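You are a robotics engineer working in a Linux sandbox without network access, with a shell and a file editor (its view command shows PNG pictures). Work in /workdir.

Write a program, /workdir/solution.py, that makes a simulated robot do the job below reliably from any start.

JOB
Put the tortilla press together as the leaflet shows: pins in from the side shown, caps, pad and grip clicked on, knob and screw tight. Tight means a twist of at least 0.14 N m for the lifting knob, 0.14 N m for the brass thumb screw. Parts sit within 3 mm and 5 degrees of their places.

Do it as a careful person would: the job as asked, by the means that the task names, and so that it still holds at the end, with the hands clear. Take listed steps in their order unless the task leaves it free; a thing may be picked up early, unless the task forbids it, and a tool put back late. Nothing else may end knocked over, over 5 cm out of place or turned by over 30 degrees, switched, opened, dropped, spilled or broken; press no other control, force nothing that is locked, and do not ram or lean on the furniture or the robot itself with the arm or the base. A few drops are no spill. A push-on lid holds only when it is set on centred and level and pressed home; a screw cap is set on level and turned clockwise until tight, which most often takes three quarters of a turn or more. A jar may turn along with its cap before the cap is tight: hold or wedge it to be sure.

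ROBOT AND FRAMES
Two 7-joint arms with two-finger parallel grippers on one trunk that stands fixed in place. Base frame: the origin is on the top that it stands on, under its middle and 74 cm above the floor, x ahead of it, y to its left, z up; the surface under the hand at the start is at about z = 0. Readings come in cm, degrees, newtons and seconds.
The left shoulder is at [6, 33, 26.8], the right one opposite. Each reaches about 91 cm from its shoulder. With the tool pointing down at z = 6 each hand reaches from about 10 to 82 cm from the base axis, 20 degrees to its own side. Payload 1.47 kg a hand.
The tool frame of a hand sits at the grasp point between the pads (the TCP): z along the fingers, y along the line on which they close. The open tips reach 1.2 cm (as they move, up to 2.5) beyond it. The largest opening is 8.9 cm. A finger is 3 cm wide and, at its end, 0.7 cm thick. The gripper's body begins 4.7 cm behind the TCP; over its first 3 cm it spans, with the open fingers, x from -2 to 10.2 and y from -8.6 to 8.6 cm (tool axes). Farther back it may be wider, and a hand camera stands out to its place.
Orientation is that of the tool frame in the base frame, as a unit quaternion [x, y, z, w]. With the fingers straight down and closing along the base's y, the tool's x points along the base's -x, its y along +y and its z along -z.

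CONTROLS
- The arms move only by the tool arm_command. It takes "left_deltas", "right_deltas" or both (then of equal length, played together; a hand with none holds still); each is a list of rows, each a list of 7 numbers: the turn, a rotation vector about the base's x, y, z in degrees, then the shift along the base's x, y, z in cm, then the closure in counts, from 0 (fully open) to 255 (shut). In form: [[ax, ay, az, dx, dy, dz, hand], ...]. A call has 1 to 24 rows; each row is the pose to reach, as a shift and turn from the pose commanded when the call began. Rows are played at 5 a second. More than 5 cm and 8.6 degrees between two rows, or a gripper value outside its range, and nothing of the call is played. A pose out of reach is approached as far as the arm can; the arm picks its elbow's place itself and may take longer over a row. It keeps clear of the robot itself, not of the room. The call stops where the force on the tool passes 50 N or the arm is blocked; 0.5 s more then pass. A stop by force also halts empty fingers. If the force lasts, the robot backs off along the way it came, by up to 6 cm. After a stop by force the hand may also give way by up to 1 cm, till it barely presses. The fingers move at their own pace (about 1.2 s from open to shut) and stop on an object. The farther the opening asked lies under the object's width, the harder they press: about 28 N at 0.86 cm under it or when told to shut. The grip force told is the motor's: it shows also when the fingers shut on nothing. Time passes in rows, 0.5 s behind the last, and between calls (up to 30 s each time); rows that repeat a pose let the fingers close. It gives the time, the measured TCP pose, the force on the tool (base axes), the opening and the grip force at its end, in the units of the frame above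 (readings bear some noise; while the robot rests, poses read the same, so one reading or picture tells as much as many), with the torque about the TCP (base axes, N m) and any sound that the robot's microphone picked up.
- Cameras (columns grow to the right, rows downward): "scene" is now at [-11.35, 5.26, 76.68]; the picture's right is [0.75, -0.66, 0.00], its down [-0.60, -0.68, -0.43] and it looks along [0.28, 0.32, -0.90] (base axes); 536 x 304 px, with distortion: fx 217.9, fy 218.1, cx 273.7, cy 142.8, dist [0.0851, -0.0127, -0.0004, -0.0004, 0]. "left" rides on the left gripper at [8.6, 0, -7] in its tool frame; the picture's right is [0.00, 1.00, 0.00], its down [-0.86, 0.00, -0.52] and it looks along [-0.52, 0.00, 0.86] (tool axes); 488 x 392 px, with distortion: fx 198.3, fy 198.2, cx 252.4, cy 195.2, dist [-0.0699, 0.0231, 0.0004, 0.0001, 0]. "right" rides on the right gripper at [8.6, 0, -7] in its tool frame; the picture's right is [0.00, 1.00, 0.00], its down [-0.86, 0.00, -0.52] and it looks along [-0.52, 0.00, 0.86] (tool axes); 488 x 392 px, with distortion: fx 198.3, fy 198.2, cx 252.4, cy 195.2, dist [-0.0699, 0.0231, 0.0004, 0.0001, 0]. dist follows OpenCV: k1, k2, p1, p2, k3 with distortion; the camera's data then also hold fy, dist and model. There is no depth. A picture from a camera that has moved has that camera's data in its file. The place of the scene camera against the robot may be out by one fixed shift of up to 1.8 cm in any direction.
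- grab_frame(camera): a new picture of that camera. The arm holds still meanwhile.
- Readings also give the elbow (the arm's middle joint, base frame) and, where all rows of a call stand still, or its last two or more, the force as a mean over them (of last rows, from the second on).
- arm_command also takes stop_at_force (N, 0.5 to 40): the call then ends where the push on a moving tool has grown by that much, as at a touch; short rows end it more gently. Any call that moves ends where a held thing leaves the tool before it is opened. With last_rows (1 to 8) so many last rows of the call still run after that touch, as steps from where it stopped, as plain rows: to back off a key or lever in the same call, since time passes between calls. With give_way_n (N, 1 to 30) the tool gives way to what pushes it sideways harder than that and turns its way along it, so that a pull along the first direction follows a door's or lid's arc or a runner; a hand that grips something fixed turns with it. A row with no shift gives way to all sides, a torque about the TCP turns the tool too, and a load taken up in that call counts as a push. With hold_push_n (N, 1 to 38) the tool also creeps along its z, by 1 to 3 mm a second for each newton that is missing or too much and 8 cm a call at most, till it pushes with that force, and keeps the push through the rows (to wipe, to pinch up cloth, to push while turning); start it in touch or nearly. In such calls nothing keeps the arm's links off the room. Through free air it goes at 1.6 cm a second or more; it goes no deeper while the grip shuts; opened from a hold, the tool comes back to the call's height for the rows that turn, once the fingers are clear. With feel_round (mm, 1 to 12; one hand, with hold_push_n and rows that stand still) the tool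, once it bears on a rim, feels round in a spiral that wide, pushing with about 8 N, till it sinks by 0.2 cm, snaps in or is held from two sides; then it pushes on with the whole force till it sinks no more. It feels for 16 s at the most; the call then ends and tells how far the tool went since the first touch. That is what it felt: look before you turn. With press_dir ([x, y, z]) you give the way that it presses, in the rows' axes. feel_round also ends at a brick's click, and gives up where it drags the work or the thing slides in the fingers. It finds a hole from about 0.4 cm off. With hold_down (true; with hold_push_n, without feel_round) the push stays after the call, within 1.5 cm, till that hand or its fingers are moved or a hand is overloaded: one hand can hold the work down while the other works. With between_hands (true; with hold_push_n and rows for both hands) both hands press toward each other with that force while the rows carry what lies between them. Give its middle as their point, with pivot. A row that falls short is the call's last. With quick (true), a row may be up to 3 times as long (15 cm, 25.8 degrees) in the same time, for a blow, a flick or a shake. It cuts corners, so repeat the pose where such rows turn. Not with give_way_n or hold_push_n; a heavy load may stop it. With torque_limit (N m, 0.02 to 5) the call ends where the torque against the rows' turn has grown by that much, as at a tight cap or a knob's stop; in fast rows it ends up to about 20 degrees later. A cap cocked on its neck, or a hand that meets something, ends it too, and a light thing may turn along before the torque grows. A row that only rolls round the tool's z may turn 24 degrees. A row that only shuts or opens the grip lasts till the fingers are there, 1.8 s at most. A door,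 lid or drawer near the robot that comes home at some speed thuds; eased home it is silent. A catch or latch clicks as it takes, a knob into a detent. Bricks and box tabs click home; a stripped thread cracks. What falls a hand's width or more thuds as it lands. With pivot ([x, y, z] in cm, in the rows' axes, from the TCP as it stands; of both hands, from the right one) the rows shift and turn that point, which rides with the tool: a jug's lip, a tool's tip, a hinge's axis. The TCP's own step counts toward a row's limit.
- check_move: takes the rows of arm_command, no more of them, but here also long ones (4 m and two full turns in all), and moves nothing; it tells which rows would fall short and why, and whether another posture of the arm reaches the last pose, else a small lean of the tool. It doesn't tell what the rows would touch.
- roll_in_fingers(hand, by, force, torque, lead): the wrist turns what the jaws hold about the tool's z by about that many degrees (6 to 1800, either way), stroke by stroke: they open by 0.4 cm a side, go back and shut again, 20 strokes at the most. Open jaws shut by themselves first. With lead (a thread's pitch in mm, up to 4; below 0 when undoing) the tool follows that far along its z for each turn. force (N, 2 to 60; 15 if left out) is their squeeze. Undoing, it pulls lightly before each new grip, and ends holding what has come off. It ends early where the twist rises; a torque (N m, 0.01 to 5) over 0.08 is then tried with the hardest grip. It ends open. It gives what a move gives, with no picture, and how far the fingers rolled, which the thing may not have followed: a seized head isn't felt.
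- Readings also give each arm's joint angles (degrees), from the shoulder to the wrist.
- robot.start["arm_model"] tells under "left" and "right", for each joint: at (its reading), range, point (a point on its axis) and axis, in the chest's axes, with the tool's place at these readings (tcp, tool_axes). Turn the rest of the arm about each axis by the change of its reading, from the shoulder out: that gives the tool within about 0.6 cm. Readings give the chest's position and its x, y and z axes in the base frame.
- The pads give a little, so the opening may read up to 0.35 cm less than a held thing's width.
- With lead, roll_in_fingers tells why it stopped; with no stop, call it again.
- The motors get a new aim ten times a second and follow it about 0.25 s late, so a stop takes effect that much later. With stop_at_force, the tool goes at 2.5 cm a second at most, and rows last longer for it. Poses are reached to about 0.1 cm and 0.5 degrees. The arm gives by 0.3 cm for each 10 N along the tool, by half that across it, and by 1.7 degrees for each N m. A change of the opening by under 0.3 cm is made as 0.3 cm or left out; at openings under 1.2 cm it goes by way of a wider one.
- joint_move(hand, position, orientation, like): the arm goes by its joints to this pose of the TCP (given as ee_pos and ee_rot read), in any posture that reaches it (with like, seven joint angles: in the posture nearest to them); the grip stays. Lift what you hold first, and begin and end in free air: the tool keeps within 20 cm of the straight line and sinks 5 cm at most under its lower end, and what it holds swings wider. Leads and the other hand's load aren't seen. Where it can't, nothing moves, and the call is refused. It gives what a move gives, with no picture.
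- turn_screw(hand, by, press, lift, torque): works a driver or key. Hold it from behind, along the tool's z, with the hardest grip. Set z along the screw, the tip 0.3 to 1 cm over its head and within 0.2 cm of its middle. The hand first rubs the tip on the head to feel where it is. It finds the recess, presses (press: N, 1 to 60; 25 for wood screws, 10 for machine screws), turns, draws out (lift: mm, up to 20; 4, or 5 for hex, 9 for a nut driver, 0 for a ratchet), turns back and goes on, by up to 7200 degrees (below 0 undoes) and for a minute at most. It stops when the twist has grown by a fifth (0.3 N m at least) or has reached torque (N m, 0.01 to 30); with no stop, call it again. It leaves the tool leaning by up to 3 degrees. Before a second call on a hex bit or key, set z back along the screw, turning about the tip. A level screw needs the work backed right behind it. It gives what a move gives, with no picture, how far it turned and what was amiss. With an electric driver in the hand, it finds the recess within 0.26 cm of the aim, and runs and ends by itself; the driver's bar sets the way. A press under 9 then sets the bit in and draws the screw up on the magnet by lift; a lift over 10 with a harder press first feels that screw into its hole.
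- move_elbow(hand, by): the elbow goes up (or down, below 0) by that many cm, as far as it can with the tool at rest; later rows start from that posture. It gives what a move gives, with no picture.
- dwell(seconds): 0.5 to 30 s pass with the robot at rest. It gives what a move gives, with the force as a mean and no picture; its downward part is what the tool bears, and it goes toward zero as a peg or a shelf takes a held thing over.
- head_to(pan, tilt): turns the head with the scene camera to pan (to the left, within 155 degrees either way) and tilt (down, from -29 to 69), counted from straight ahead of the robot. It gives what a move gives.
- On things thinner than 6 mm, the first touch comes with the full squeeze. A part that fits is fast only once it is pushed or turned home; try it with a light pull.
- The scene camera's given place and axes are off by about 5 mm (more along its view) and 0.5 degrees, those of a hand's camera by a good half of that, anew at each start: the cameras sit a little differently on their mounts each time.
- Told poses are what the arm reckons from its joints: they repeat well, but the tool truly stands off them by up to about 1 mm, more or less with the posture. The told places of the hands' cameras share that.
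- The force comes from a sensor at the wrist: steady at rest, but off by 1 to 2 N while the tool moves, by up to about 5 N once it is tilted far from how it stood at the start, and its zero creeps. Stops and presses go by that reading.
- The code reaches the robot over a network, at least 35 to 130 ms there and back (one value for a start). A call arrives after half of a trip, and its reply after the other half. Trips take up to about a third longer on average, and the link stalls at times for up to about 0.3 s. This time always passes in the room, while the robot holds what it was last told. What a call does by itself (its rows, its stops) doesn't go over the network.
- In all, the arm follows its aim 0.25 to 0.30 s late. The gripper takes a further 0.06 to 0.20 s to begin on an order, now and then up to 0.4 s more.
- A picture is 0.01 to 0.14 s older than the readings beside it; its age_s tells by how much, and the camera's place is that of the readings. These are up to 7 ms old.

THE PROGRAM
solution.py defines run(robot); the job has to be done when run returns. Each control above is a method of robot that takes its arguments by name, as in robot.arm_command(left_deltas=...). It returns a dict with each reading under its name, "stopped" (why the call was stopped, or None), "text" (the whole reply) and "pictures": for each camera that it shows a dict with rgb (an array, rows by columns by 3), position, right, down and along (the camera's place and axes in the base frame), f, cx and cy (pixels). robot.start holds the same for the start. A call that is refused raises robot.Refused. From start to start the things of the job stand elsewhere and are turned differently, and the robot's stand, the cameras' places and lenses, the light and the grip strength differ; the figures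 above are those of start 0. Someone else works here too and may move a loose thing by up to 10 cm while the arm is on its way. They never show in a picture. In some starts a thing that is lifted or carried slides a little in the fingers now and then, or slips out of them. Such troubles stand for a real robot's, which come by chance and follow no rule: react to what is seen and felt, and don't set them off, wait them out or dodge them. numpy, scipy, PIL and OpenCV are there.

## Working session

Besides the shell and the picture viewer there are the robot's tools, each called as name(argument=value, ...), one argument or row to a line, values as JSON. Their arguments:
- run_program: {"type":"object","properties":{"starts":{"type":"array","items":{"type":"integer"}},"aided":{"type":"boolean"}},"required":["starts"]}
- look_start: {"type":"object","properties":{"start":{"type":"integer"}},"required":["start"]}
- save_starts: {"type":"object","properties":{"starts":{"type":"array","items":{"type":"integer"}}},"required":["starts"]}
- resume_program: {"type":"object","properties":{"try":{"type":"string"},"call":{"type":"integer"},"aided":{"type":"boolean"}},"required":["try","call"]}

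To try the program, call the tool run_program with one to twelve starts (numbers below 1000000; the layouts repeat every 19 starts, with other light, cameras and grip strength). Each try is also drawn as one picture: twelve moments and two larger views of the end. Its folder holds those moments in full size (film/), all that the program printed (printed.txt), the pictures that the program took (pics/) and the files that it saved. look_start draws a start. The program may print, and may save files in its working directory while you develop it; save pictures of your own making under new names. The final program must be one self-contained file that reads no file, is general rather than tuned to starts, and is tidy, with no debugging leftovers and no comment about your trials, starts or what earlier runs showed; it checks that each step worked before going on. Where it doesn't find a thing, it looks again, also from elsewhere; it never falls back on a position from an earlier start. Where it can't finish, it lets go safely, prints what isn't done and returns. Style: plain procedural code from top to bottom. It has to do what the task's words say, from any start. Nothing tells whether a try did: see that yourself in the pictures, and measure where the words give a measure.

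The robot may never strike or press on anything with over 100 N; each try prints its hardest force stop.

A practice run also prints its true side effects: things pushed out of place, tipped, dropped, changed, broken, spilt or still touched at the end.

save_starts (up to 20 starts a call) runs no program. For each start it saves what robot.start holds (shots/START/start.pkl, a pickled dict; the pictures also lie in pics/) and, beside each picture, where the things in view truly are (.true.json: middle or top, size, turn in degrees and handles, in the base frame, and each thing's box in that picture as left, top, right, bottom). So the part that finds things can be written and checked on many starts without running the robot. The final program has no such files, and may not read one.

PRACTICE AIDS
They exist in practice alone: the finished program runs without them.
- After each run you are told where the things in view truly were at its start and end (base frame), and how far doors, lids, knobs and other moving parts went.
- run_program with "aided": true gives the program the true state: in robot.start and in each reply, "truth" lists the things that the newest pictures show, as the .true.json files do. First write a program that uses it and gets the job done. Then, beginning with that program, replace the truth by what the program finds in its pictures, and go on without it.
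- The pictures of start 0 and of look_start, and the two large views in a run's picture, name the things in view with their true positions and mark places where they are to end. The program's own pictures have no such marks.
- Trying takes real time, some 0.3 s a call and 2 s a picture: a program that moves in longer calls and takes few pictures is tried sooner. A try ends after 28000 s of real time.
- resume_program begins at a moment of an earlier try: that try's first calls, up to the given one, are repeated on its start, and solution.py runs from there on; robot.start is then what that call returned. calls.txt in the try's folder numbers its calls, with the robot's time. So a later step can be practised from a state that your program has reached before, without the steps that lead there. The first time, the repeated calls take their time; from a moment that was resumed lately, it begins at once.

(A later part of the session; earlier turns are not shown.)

```bash
cd /workdir && sed -n 1350,2011p solution.py
```

```text
        give_up(hand, goal)


def travel(hand, goal):
    """Takes a hand to a goal, with the other one parked out of its way."""
    if hand not in BUSY:
        glide(OTHER[hand], PARK[OTHER[hand]])
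        BUSY[0] = hand
    glide(hand, goal)


def look(hand):
    picture = NOW["robot"].grab_frame(camera=hand)["pictures"][hand]
    loads = [(shape_of(LOAD["name"]), load_frame())] if LOAD else []
    return make_view(picture, hand, tool(hand), gap(hand), robot_shapes({arm: joints_of(arm) for arm in HANDS}, hand), loads)


# ---------------------------------------------------------------- keeping track of the parts

# The places and leans from which the table is surveyed. The right arm stays stretched: its elbow has little room.
SURVEY = {"right": ((41, -12, -5), (28, 2, 8), (32, 12, -15)), "left": ((27, 78, -15), (30, 57, -15), (30, 35, -15))}
# The least and the most that a part's colour counts for when it is checked in its place.
COLOUR_WORTH = {"base": (0.35, 0.35), "pad": (0.1, 0.4), "lever": (0.08, 0.4), "pin": (-1, 0.55)}
SURE = {"base": 1.0, "board": 1.2, "liner": 1.2, "plate": 1.1, "lever": 1.05}   # marks that a search must reach; for other parts less will do


def survey(count):
    """Pictures of the whole table; each count has other viewpoints. The first also tell how the cameras sit."""
    views = []
    for hand, spots in SURVEY.items():
        for (x, y, lean), opening in zip(spots, (OPEN_GAP, 5.0, 2.0)):
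            travel(hand, pointing_down((x + 5 * (count % 3), y, 34), 10 + 25 * (count % 3) * np.sign(y), lean))
            set_gap(hand, opening)
            views.append(look(hand))
        if count == 0:
            MOUNT[hand] = fit_mount(views[-3:])[0]
    return views


def views_of(point, distance):
    """Pictures of a point's surroundings from three sides."""
    yaws = np.arange(0, 360, 30)
    tools = np.array([pointing_down((*point[:2], 0), yaw, lean) @ frame((2, 0, -distance)) for yaw in yaws for lean in (-10, 10, -30)])
    costs = {hand: strain(hand, tools, (gap(hand),), obstacles()) for hand in ([LOAD["hand"]] if LOAD else HANDS)}
    hand, views = min(costs, key=lambda hand: np.sort(costs[hand])[:12].clip(0, 30).sum()), []
    while len(views) < 3 and np.isfinite(costs[hand].min()):
        best = costs[hand].argmin()
        costs[hand][abs(wrap(np.repeat(yaws, 3) - yaws[best // 3])) < 50] = np.inf
        travel(hand, tools[best])
        views.append(look(hand))
    return views


def hinge_viewpoint(hand, T, end):
    """The tool frame near a given one that shows most of a hinge and of the base's rim past the fingers and their load."""
    shifts = np.array(list(itertools.product(range(-18, 19, 3), range(-18, 19, 3), (4, 8))))
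    tools, maps = np.array([shifted(T, shift) for shift in shifts]), obstacles()
    lugs = [(x, end * y, z) for x in (-LUG_X, LUG_X) for y, z in ((8.4, 3.0), (HINGE_Y, 4.8), (10.8, 3.6), (11.4, 3.3))]
    spots = spread(inverse(tools), at(WORLD["base"], [*lugs, *ring((0, 0, 2.5), Z, 7.8)["points"][::30]])).reshape(-1, 3)
    local, hiding = at(inverse(MOUNT[hand]), spots), finger_shapes(gap(hand)) + (placed(shape_of(LOAD["name"]), LOAD["frame"]) if LOAD else [])
    shown = (abs(local[:, :2]) < local[:, 2:] * [1.05, 0.85]).all(axis=1) & ~hidden_by(hiding, MOUNT[hand][:3, 3], spots)
    worth = (shown / np.linalg.norm(local, axis=1)).reshape(len(tools), -1).mean(axis=1)
    points = spread(tools, hand_points(hand))
    clear = np.minimum(headroom(points, maps[2]), room_from_robot(hand, points)) > 0.8
    costs = np.minimum(strain(hand, tools, (gap(hand),), maps), 50) + 100 * ~clear + 0.05 * np.linalg.norm(shifts, axis=1)
    return tools[(costs - 300 * worth).argmin()]


def spot(name, views, near=None):
    """Searches some views for a lost thing, and notes where it is if they show it."""
    others = all_but(name, *family(name))
    if kind_of(name) not in ("base", "board"):
        colour = COLOUR[kind_of(name)]
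        alike = {"white": ("white", "metal"), "metal": ("white", "metal")}.get(colour, (colour,))
        others = {other: T for other, T in others.items() if near is None and other != "board" or COLOUR[kind_of(other)] in alike}
    allowed = (GRID[..., 0] > -5) & (ROOM["sheets"] < 8) & ~footprint(others, 0.6)
    if near is not None:
        allowed &= np.linalg.norm(GRID - near[:2], axis=-1) < 16
    elif name != "board" and "board" in WORLD:
        allowed &= GRID[..., 1] > WORLD["board"][1, 3] - 38
    mark, T = search(name, views, allowed) if views else (0, None)
    if mark > SURE.get(name, 0.85):
        last, known = LOST.pop(name), name == "grip" or kind_of(name) == "cap" and name in LAID
        put(name, T @ END_FOR_END[kind_of(name)] if known and T[:3, 2] @ last[:3, 2] < -0.3 else T)
    if name == "board" and name in WORLD and not family(name) and not DONE:
        for part, place in CRADLES.items():
            WORLD[part], BEARER[part] = WORLD[name] @ place, name


def find(name):
    """Looks for a thing on its seat if it was last about there, else round that place, then all over the table."""
    if LOST[name] is not None:
        point = middle_of(name, LOST[name])
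        views, bearer = views_of(point, 21), SEATS.get(name, (None,))[0]
        near = bearer in WORLD and np.linalg.norm(point - middle_of(name, seat_of(name))) < LEAD_IN[kind_of(name)]
        if near and NOW["troubles"] % 4 != 3 and on_seat(name, views):
            BEARER[name] = bearer
            del LOST[name]
        else:
            spot(name, views, point)
    if name in LOST and not LOAD:
        views, NOW["surveys"] = survey(NOW["surveys"]), NOW["surveys"] + 1
        for thing in list(LOST):
            spot(thing, views)
        if not LOST:
            map_room(views)
    if name in LOST:
        if LOAD:
            LOAD["misses"] = np.inf
        raise Trouble("the %s can't be found" % name)


def inspect(name):
    """Looks at a loose round part from close by, to tell how it lies."""
    point = middle_of(name, WORLD[name])
    forget(name)
    spot(name, views_of(point, 12), point)
    if name in LOST:
        find(name)
    if np.linalg.norm(middle_of(name, WORLD[name]) - point) < 3:
        INSPECTED.add(name)


def refit(name, views, freedom=IN_PLACE, pivot=None, starts=NEARBY, enough=0.72):
    """Fits a thing that should be about where it was last seen. Tells whether it is."""
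    mark, share, T = 0.0, 0.0, None
    for start in starts:
        if share < enough:
            fitted, met = fit_thing(name, WORLD[name] @ start, views, freedom, pivot)
            colour = np.clip(colour_match(name, fitted, views), *COLOUR_WORTH.get(kind_of(name), (-1, 0.4)))
            mark, share, T = max((mark, share, T), (met + colour, met, fitted), key=lambda found: found[0])
    found = mark > 0.76 - 0.015 * min(NOW["troubles"], 4)
    if found:
        put(name, T)
    return found


def standing_out(name):
    """How far a round part stands out from its seat, along its z."""
    return at(inverse(seat_of(name)), middle_of(name, WORLD[name]))[2] - MIDDLE[kind_of(name)][2]


def on_seat(name, views):
    """Looks for a part on its seat or, if it is round, on the last of its way there. Tells whether it is there."""
    kind, before = kind_of(name), WORLD.get(name)
    put(name, seat_of(name))
    if kind in HANDLES:
        found = refit(name, views, IN_PLACE * [1, 1, 2, 6, 3, 3])
    else:
        backs = [frame(Z * back) for back in np.arange(0, LEAD_IN[kind] - 0.55, 0.8 if LEAD_IN[kind] > 2 else 0.5)]
        found = refit(name, views, ON_AXIS, WORLD[name] @ frame(MIDDLE[kind]), backs, 1.0)
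        found = found and -0.45 < standing_out(name) < ENTRY[kind][0] + 0.7
    if not found and before is None:
        del WORLD[name]
    return found


def check_loose(name, views):
    """Makes sure where a part lies that is about to be taken."""
    kind, T = kind_of(name), WORLD[name]
    if BEARER.get(name) == "board":
        if len(views) == 1 and not refit("board", views, ON_FLOOR):
            lose("board", "has been moved")
        T = WORLD["board"] @ CRADLES[name] if len(views) == 1 else T
        freedom = IN_PLACE * [1, 1, 0.1, 0.3, 0.3, 1.5] * (2 if kind == "lever" else 1)
    else:
        freedom = ON_FLOOR * ([1, 1, 3, 8, 8, 1] if kind in ("liner", "plate", "lever") else 1)
    T = fit_thing(name, T, views, freedom)[0]
    shown = [len(seen_edges(view, shape_of(name), T, neighbours(name, T))[0]) for view in views]
    clear = views[-1] if shown[-1] > 0.4 * shown[0] else views[0]
    if judged(name, T, [clear], freedom / 100, NARROW[-1:])[0] < (0.55 if kind == "pin" else 0.68) - 0.03 * min(NOW["troubles"], 6):
        FAILED.extend([(clear["camera"], clear["tool"])] * (NOW["troubles"] > 0))
        lose(name, "is not where it was")
    put(name, T)


def check_bearer(name, views):
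    """Makes sure where a part's seat is: first by the whole press, then by the seat's bearer, which may have some play."""
    for other in SEATS:
        if other in DONE:
            put(other, seat_of(other))
    bearer, before = SEATS[name][0], WORLD["base"]
    pivot = frame(seat_of(name)[:3, 3], before[:3, :3])
    if not refit("base", views, IN_PLACE, pivot):
        lose("base", "has been moved")
    steady = apart(before, WORLD["base"]) < 0.7
    if bearer == "base":
        hinge = WORLD["base"] @ frame(Y * HINGE_Y)
        starts = [hinge @ flat(0, 0, yaw) @ frame(-Y * HINGE_Y) for yaw in ((0, 1.5, -1.5) if "plate" in DONE else (0,))]
        fits = [fit_thing("base", T, views, IN_PLACE / 2, pivot, NARROW, whole=False) for T in starts + [before] * steady]
        put("base", fits[np.argmax([share + 0.03 * (count == len(starts)) for count, (_, share) in enumerate(fits)])][0])
    else:
        if steady:
            put("base", before)
        hinge = WORLD["base"] @ frame((0, HINGE_Y if bearer == "plate" else -HINGE_Y, HINGE_Z))
        refit(bearer, views, HINGED, hinge, [flat(0, 0, yaw) for yaw in (0, 2, -2)])


def swap_ends():
    """Notes that the held part is the other way round than it seemed, and has to be put down."""
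    swap = END_FOR_END.get(kind_of(LOAD["name"]), np.eye(4))
    LOAD.update({key: LOAD[key] @ swap for key in ("taken", "frame", "lay")}, misses=np.inf)


def check_load(views):
    """Makes sure how the held part sits in the fingers: as it was taken, unless it has clearly slid down."""
    name, hand = LOAD["name"], LOAD["hand"]
    down = unit(-tool(hand)[2, :3] * [1, 0, 1])
    pivot = frame(Z * (tip_reach(gap(hand)) - 0.7), np.column_stack([np.cross(Y, down), Y, down]))
    squashed = np.diag([1, min(1, gap(hand) / 2.12) if name == "grip" else 1, 1, 1])
    fits = [fit(shape_of(name), shifted(squashed @ LOAD["taken"], down * drop), views, SLID if drop else AS_TAKEN, pivot, NARROW, held=True)
            for drop in (0, 0.3, 0.6, 0.9, 1.2)]
    T, share = max(fits[1:], key=lambda found: found[1])
    if share < fits[0][1] + (0.22 if kind_of(name) in ("pin", "screw") else 0.13):
        T, share = fits[0]
    if share < 0.48 - 0.03 * NOW["troubles"]:
        LOAD["misses"] = np.inf
        raise Trouble("the %s has turned in the fingers" % name)
    T = inverse(squashed) @ T
    LOAD["frame"] = frame(T[:3, 3], Rotation.from_matrix(T[:3, :3]).as_matrix())
    for view in views:
        view["loads"] = [(shape_of(name), view["tool"] @ LOAD["frame"])]
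    if NOW["troubles"] < 8 and ends_match(name, load_frame(), views[-1:]) < -0.25:
        swap_ends()
        raise Trouble("the %s is held the wrong way round" % name)


# ---------------------------------------------------------------- taking and placing

# How far from its seat a part has entered, the force that ends its way in, and the sideways offsets to try if it misses.
ACROSS = [(0, 0), (0.2, 0), (-0.2, 0), (0, 0.2), (0, -0.2)]
ALONG_HINGE = [(x, 0) for x in (0, 0.12, -0.12, 0.25, -0.25, 0.4, -0.4)]
ENTRY = {"liner": (0.0, 3, [(0, 0)]), "plate": (1.3, 3, ALONG_HINGE), "lever": (1.3, 3, ALONG_HINGE),
         "pin": (6.3, 6, [(0, 0), (0.35, 0), (-0.35, 0), (0.7, 0), (0, 0.3), (0, -0.3)]), "cap": (0.1, 6, [(0, 0)]),
         "grip": (5.9, 10, [(0, 0), (0.3, 0), (-0.3, 0), (0, 0.25), (0, -0.25)]),
         "pad": (0.2, 7, ACROSS), "knob": (0.55, 4, ACROSS), "screw": (0.85, 4, [(0, 0)])}


def let_go(hand, opening):
    """Opens the fingers and draws them back."""
    if LOAD:
        WORLD[LOAD["name"]] = load_frame()
        LOAD.clear()
    set_gap(hand, opening)
    move(hand, backed(hand, tool(hand), 3.0), 1.0)


def close_at(hand, goal, name):
    """Lowers the open fingers round a part and shuts them on it."""
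    kind = kind_of(name)
    settle(hand, backed(hand, goal, 2.5))
    if push(hand, goal, 6, 0.5) <= 0.27:
        settle(hand, goal)
        set_gap(hand, 0)
    if abs(gap(hand) - WIDTH[kind]) > 0.38:
        why = "did not close on" if CLOSURE[hand] == 255 else "met something on their way to"
        FAILED.append((hand, goal))
        let_go(hand, OPENING[kind])
        if name not in BEARER:
            forget(name)
        raise Trouble("the fingers %s the %s" % (why, name))


def grasp(name, way):
    """Goes to a loose part, looks where it is now, and shuts the fingers on it. Gives its frame in the tool's axes."""
    hand, start, views = way["hand"], way["start"], []
    travel(hand, lifted(hand, start @ way["grasp"], 8 * Z))
    set_gap(hand, OPENING[kind_of(name)])
    for _ in range(2):
        if views:
            move(hand, backed(hand, start @ way["grasp"], 2.5))
        views.append(look(hand))
        check_loose(name, views)
        T = WORLD[name]
        start = T if kind_of(name) in HANDLES else frame(T[:3, 3], axes_about(T[:3, 2], start[:3, 0]))
        if apart(start, way["start"]) > 1.5:
            raise Trouble("the %s lies otherwise than it seemed" % name)
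    close_at(hand, start @ way["grasp"], name)
    held = inverse(tool(hand)) @ start
    centred = inverse(way["grasp"])
    held[:3, :3] = Rotation.align_vectors([Y], [held[:3, :3] @ centred[1, :3]])[0].as_matrix() @ held[:3, :3]
    held[1, 3] -= at(held, way["grasp"][:3, 3])[1]
    return held


def shove(name, places, costs):
    """Shoves a thing over the table to one of some places with the shut fingers. Tells whether there was a way to."""
    way = way_to_shove(name, places, costs)
    if way:
        hand, start, heavy = way["hand"], way["start"], name == "base"
        travel(hand, lifted(hand, start, 8 * Z))
        set_gap(hand, 0)
        if push(hand, lifted(hand, start, 1.5 * Z), 3, 0.25) > 0.7 or push(hand, shifted(start, -0.4 * Z), 3, 0.25) > 0.7:
            move(hand, backed(hand, tool(hand), 4.0), 1.0)
            give_up(hand, start)
        rise = Z * (tool(hand)[2, 3] + 0.12 - start[2, 3])
        move(hand, shifted(start, rise))
        if push(hand, shifted(way["end"], rise), 32 if heavy else 9) > 2.5:
            FAILED.append((hand, start))
        shift = tool(hand)[:3, 3] - start[:3, 3] - rise
        move(hand, shifted(tool(hand), -0.8 * unit(shift)))
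        move(hand, backed(hand, tool(hand), 4.0), 1.0)
< truncated lines 303-349 >
...way, taken=held, frame=held, misses=0, lay=tool(hand) @ held, cradled=BEARER.pop(name, None))
    if push(hand, lifted(hand, tool(hand), 1.5 * Z), 10, 0.5) > 0.5:
        move(hand, LOAD["lay"] @ inverse(held), 0.5)
        let_go(hand, OPENING[kind_of(name)])
        raise Trouble("the %s is stuck" % name)


def set_down():
    """Puts the held part on the table: where that was planned, else at the handiest free spot, else where it lay."""
    name, hand, way, grasped = LOAD["name"], LOAD["hand"], LOAD["way"], inverse(LOAD["taken"])
    goal = way["goal"]
    if way["fitting"] or LOAD["misses"]:
        choices = [(LOAD["lay"][None], np.array([50.0 if LOAD["cradled"] else 0.0]))]
        choices += [releases(name, point, (rest_of(name, way["start"]),), (0.0, 0.5)) for point in free_spots(name, 6)]
        goals, costs = map(np.concatenate, zip(*choices))
        costs += placing_strain(name, hand, goals, grasped[None], False)[0] + 0.03 * np.linalg.norm(goals[:, :3, 3] - tool(hand)[:3, 3], axis=1)
        goal = goals[costs.argmin()]
    travel(hand, lifted(hand, goal @ grasped, 4.5 * Z))
    push(hand, goal @ grasped, 4, 0.3)
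    let_go(hand, OPENING[kind_of(name)])
    forget(name)
    LAID.add(name)


def line_up(name):
    """Carries the held part to the start of its way in. Gives its frame on the seat."""
    hand, lead_in, views = LOAD["hand"], frame(Z * LEAD_IN[kind_of(name)]), []
    goals = spins(name, seat_of(name))
    costs = placing_strain(name, hand, goals, inverse(LOAD["frame"])[None], True)[0]
    if not np.isfinite(costs.min()):
        LOAD["misses"] = np.inf
        raise Trouble("the %s can't be fitted as it is held" % name)
    spin = inverse(seat_of(name)) @ goals[costs.argmin()]
    planned = start = goals[costs.argmin()] @ lead_in @ inverse(LOAD["frame"])
    if name in ("plate", "lever"):
        travel(hand, hinge_viewpoint(hand, planned, 1 if name == "plate" else -1))
        views.append(look(hand))
    travel(hand, shifted(planned, 3.5 * Z))
    for lowered in (False, True):
        if lowered and push(hand, start, 6, 0.5) > 0.5:
            move(hand, shifted(start, 3.5 * Z))
            raise Trouble("something is in the way of the %s" % name)
        views.append(look(hand))
        if not lowered:
            check_load(views)
        check_bearer(name, views)
        start = seat_of(name) @ spin @ lead_in @ inverse(LOAD["frame"])
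        if apart(start, planned) > 1.2:
            raise Trouble("the %s or its seat has shifted" % name)
    return seat_of(name) @ spin


def deliver(name):
    """Brings the held part onto its seat and lets go of it."""
    kind, hand = kind_of(name), LOAD["hand"]
    goal, (entry, limit, offsets) = line_up(name), ENTRY[kind]

    def pose(back, offset=(0, 0)):
        level = axes_about(goal[:3, 2], Z if abs(goal[2, 2]) < 0.9 else goal[:3, 0])
        return shifted(goal, level @ [*offset, back]) @ inverse(LOAD["frame"])

    for offset in offsets:
        settle(hand, pose(LEAD_IN[kind], offset))
        if push(hand, pose(entry, offset), limit, 0.15) < (0.3 if len(offsets) > 1 else 0.7):
            break
        move(hand, pose(LEAD_IN[kind], offset), 0.5)
    else:
        if name == "grip" and LOAD["misses"] and not LOAD["cradled"]:
            swap_ends()
        raise Trouble("the %s does not go in" % name)
    if kind in ("plate", "lever", "pin", "grip"):
        home = pose(0.35 if kind == "grip" else -0.1, offset if kind in HANDLES else (0, 0))
        if push(hand, home, limit + (kind != "pin") * 2, 0.2 if kind in HANDLES else 0.4) > {"pin": 4.5, "lever": 0.6}.get(kind, 0.7):
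            move(hand, pose(LEAD_IN[kind]), 0.5)
            DONE.discard({"back pin": "plate", "front pin": "lever"}.get(name))
            raise Trouble("the %s stops short of its seat" % name)
    if kind in THREADED:
        move(hand, shifted(load_frame() @ FIRST_TURN @ inverse(LOAD["frame"]), -0.08 * Z))
    let_go(hand, WIDTH[kind] + 1.2)
    WORLD[name], BEARER[name] = WORLD[name] if kind in THREADED else seat_of(name), SEATS[name][0]


# ---------------------------------------------------------------- making the parts fast

def come_to(name, tools, costs, opening, touching):
    """Brings a hand over the handiest of some tool frames, given in the axes of a part's bearer, and looks from there.

    Gives the hand, that frame's index and the views."""
    bearer, maps = SEATS[name][0], obstacles(*touching)
    table = np.array([strain(hand, WORLD[bearer] @ tools, (opening,), maps) + costs for hand in HANDS])
    if not np.isfinite(table.min()):
        make_room(0.0)
        raise Trouble("there is no room to work on the %s" % name)
    row, index = np.unravel_index(table.argmin(), table.shape)
    hand, before, views = HANDS[row], WORLD[bearer], []
    if name in ("plate", "lever"):
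        travel(hand, hinge_viewpoint(hand, before @ tools[index], -1))
        views.append(look(hand))
    travel(hand, shifted(before @ tools[index], 5 * Z))
    set_gap(hand, opening)
    views.append(look(hand))
    check_bearer(name, views)
    if apart(before, WORLD[bearer]) > 1.5:
        raise Trouble("the press has shifted")
    return hand, index, views


def holds_at_seat(name):
    """The fitting grasps of a part on its seat, in its bearer's axes, with what speaks against each."""
    tools, costs = grasps(kind_of(name), True)
    goals = spins(name, SEATS[name][1])
    return (goals[None] @ tools[:, None]).reshape(-1, 4, 4), np.repeat(costs, len(goals))


def out_of_seat(name, views):
    """Finds a part at its seat. Tells how far out it stands along its z."""
    if not on_seat(name, views):
        FAILED.append((views[-1]["camera"], views[-1]["tool"]))
        lose(name, "is not on its seat")
    return standing_out(name)


def press_till_snap(hand, direction, step):
    """Presses on bit by bit. Tells whether a snap was heard."""
    snaps, start, before = NOW["snaps"], tool(hand)[:3, 3], np.array(NOW[hand + "_force"])
    for _ in range(14):
        stopped = move(hand, shifted(tool(hand), direction * step), step)
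        if stopped or NOW["snaps"] > snaps or (before - NOW[hand + "_force"]) @ direction > 30 or (tool(hand)[:3, 3] - start) @ direction > 1.5:
            break
    return NOW["snaps"] > snaps


def check_lying(name):
    """Makes sure that the liner, the plate or the lever lies in its place, and centres it within its hinge's play."""
    hinged = {"plate": "back cap", "lever": "front cap"}.get(name) in DONE
    handles = ("knob", "screw") if hinged and name == "plate" else (name,)
    if len(handles) > 1:
        tools = np.array([SEATS[name][1] @ pointing_down(SEATS[handle][1][:3, 3] + Z * 3.7, yaw, lean) for handle in handles
                          for lean in (0, -15, 15) for yaw in (90, -90)])
        costs = np.zeros(len(tools))
    else:
        tools, costs = holds_at_seat(name)
    hand, index, views = come_to(name, tools, costs, max(OPENING[handle] for handle in handles), handles)
    if not on_seat(name, views):
        FAILED.append((hand, tool(hand)))
        if not hinged:
            forget(name)
        raise Trouble("the %s is not seen on its seat" % name)
    off = inverse(seat_of(name)) @ WORLD[name]
    amiss = max(np.hypot(*off[:2, 3]), off[2, 3], np.linalg.norm(rotation_between(np.eye(4), off)) / 10)
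    if hinged and abs(at(off, (0, 12 * (name == "lever"), 0))[0]) > 0.12:
        close_at(hand, WORLD["base"] @ tools[index], handles[index * len(handles) // len(tools)])
        let_go(hand, gap(hand) + 1.2)
    elif not hinged and amiss > (0.3 if name == "liner" else 0.45):
        del BEARER[name]
        raise Trouble("the %s lies askew" % name)


def push_pin_home(name):
    """Pushes a pin in if it stands out, or if its cap sits on it without having clicked."""
    tools, costs = holds_at_seat(name)
    hand, index, views = come_to(name, tools, costs, OPENING["pin"], (name,))
    out, cap = out_of_seat(name, views), name.replace("pin", "cap")
    if out > 0.17 or BEARER.get(cap) == SEATS[cap][0] and cap not in DONE:
        home = WORLD["base"] @ tools[index]
        close_at(hand, shifted(home, seat_of(name)[:3, 2] * out), name)
        left = push(hand, shifted(home, seat_of(name)[:3, 2] * -0.3), 6, 0.2)
        let_go(hand, WIDTH["pin"] + 1.2)
        if left > 0.7:
            raise Trouble("the %s does not go home" % name)


def click_cap(name):
    """One finger holds the pin by pressing on its head, while the other squeezes the cap on.

    The fingers shut only as the press eases; the arm gives way sideways, so that their force goes into the cap."""
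    pin, tip = name.replace("cap", "pin"), frame((-3.2, SEATS[name][1][1, 3], 4.4), turn(Y, 3))
    tools = np.array([tip @ pointing_down(X * OPEN_GAP / 2, yaw, lean) @ frame(-Z * tip_reach(OPEN_GAP))
                      for lean in (0, -12, 12) for yaw in (90, -90)])
    hand, index, views = come_to(name, tools, np.repeat([0, 1, 1], 2), OPEN_GAP, (name, pin))
    DONE.discard(pin)
    out = out_of_seat(name, views)
    if out_of_seat(pin, views) > 0.45:
        FAILED.append((hand, tool(hand)))
        raise Trouble("the %s has slid back" % pin)
    goal, snaps = shifted(WORLD["base"] @ tools[index], WORLD["base"][:3, 0] * max(0.0, out - 0.45)), NOW["snaps"]
    settle(hand, shifted(goal, 1.2 * Z))
    wanted = NOW[hand + "_force"] + 4 * WORLD["base"][:3, 0]
    if push(hand, goal, 6, 0.2) < 0.8:
        firm = (28, 30, 26)[NOW["troubles"] % 3]
        for force, closure in [(8, 0), (18, 0), (firm, 0)] + [(firm - less, 255) for less in range(0, 16, 3)] + [(2, 255)]:
            squeezing = closure and NOW["snaps"] == snaps and (force == firm or gap(hand) < 8.5)
            CLOSURE[hand], aside = closure, (NOW[hand + "_force"] - wanted) * [1, 1, 0] * (0.025 if squeezing else 0)
            play(hand, [shifted(tool(hand), aside)] * 7, hold_push_n=force, press_dir=[0, 0, -1])
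        set_gap(hand, gap(hand) + 0.8)
    move(hand, shifted(tool(hand), 3 * Z), 1.0)
    if NOW["snaps"] == snaps:
        FAILED.append((hand, goal))
        raise Trouble("the %s has not clicked" % name)
    DONE.add(pin)


def click_pad(name):
    """Presses the pad home with the shut fingers."""
    top = SEATS[name][1][2, 3] + CORNERS[name][:, 2].max()
    tools = np.array([pointing_down((0, 0, top + 0.5), yaw, lean) @ frame(-Z * tip_reach(0)) for lean in (0, -10, 10) for yaw in range(0, 360, 30)])
    hand, index, views = come_to(name, tools, np.repeat([0, 1, 1], 12), 0.0, (name,))
    out_of_seat(name, views)
    goal, snaps = WORLD["plate"] @ tools[index], NOW["snaps"]
    move(hand, shifted(goal, Z))
    push(hand, shifted(goal, -Z), 6, 0.2)
    clicked = NOW["snaps"] > snaps or press_till_snap(hand, -Z, 0.15)
    move(hand, shifted(goal, 3 * Z))
    if not clicked:
        lose(name, "has not clicked")


def click_grip(name):
    """Takes the grip again and pushes it home; faster at each try, so that the press has no time to slide."""
    tools, costs = holds_at_seat(name)
    hand, index, views = come_to(name, tools, costs, OPENING[name], (name, "lever"))
    along = seat_of(name)[:3, 2]
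    close_at(hand, shifted(WORLD["lever"] @ tools[index], along * out_of_seat(name, views)), name)
    start, clicked = tool(hand), press_till_snap(hand, -along, min(0.3 + 0.7 * NOW["troubles"], 2.4))
    move(hand, shifted(tool(hand), 0.25 * along + Z * (start[2, 3] - tool(hand)[2, 3])), 0.5)
    let_go(hand, OPENING[name])
    if not clicked:
        raise Trouble("the grip has not clicked")


def tighten(name):
    """Rolls the knob or the screw down its thread till the twist tells that it is tight."""
    place, run = SEATS[name][1][:3, 3], ENTRY[name][0]
    tools = np.array([pointing_down(place + Z * (3.65 + run), yaw) for yaw in range(0, 360, 15)])
    hand, index, views = come_to(name, tools, 0, WIDTH[name] + 1.3, (name,))
    out = out_of_seat(name, views)
    goal = frame(middle_of(name, WORLD[name]) * [1, 1, 0] + Z * (seat_of(name)[2, 3] + 3.65 + out), (WORLD["plate"] @ tools[index])[:3, :3])
    close_at(hand, goal, name)
    stopped = None
    for _ in range(4):
        stopped = stopped or call("roll_in_fingers", hand=hand, by=1440, force=15, torque=0.21, lead=1.5 if name == "screw" else 1.0)
    let_go(hand, WIDTH[name] + 1.3)
    views = [look(hand)]
    check_bearer(name, views)
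    if out_of_seat(name, views) > 0.3 or "twist" not in (stopped or ""):
        raise Trouble("the %s is not tight" % name)
    if name == "screw":
        DONE.discard("plate")


SECURE = {"liner": check_lying, "plate": check_lying, "lever": check_lying, "pin": push_pin_home, "cap": click_cap,
          "pad": click_pad, "grip": click_grip, "knob": tighten, "screw": tighten}


# ---------------------------------------------------------------- the job

def work_on(name):
    """Does the next thing that is needed to get a part home."""
    if LOAD and (LOAD["name"] != name or LOAD["misses"] > 2 or not LOAD["way"]["fitting"]):
        set_down()
    elif LOST:
        find(next(iter(LOST)))
    elif LOAD:
        deliver(name)
    elif NOW.get("roomy for") != name and BEARER.get(name) != SEATS[name][0]:
        NOW["roomy for"] = name
        make_room(3.0 if "plate" in BEARER else 1.5)
    elif name not in BEARER and kind_of(name) in RESTS and name not in INSPECTED:
        inspect(name)
    elif BEARER.get(name) != SEATS[name][0]:
        fetch(name)
    else:
        SECURE[kind_of(name)](name)
        put(name, seat_of(name))
        DONE.add(name)


def assemble():
    """Works through the leaflet's steps that are not done. Tells whether all of them are done then."""
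    rounds, troubles = dict.fromkeys(SEATS, 0), dict.fromkeys(SEATS, 0)
    while len(DONE) < len(SEATS):
        name = next(name for name in SEATS if name not in DONE)
        if rounds[name] > 70 or troubles[name] > 15:
            return False
        rounds[name] += 1
        NOW["troubles"] = troubles[name]
        try:
            work_on(name)
        except Trouble as trouble:
            print("%s: %s" % (name, trouble))
            troubles[name] += 1
            if LOAD:
                LOAD["misses"] += 1
    return True


def clear_away():
    """Puts down what is still held and takes the hands clear."""
    for action in (lambda: LOAD and set_down(), lambda: LOAD and let_go(LOAD["hand"], OPEN_GAP), lambda: glide(BUSY[0], PARK[BUSY[0]])):
        try:
            action()
        except Trouble as trouble:
            print(trouble)


def run(robot):
    NOW.update(robot.start, robot=robot, snaps=0, surveys=0)
    LOST.update(dict.fromkeys(("base", "board", "liner", "plate", "pad", "knob", "screw")))
    if assemble():
        DONE.difference_update(("plate", "back pin", "lever", "front pin"))
        assemble()
    clear_away()
    missing = [name for name in SEATS if name not in DONE]
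    print("Not done: " + ", ".join(missing) if missing else "The press is put together.")
```

```bash
cd /workdir && cp solution.py old/solution_059.py && md5sum solution.py
```

```text
2acea3db4ec2b9294118043779886852  solution.py
```

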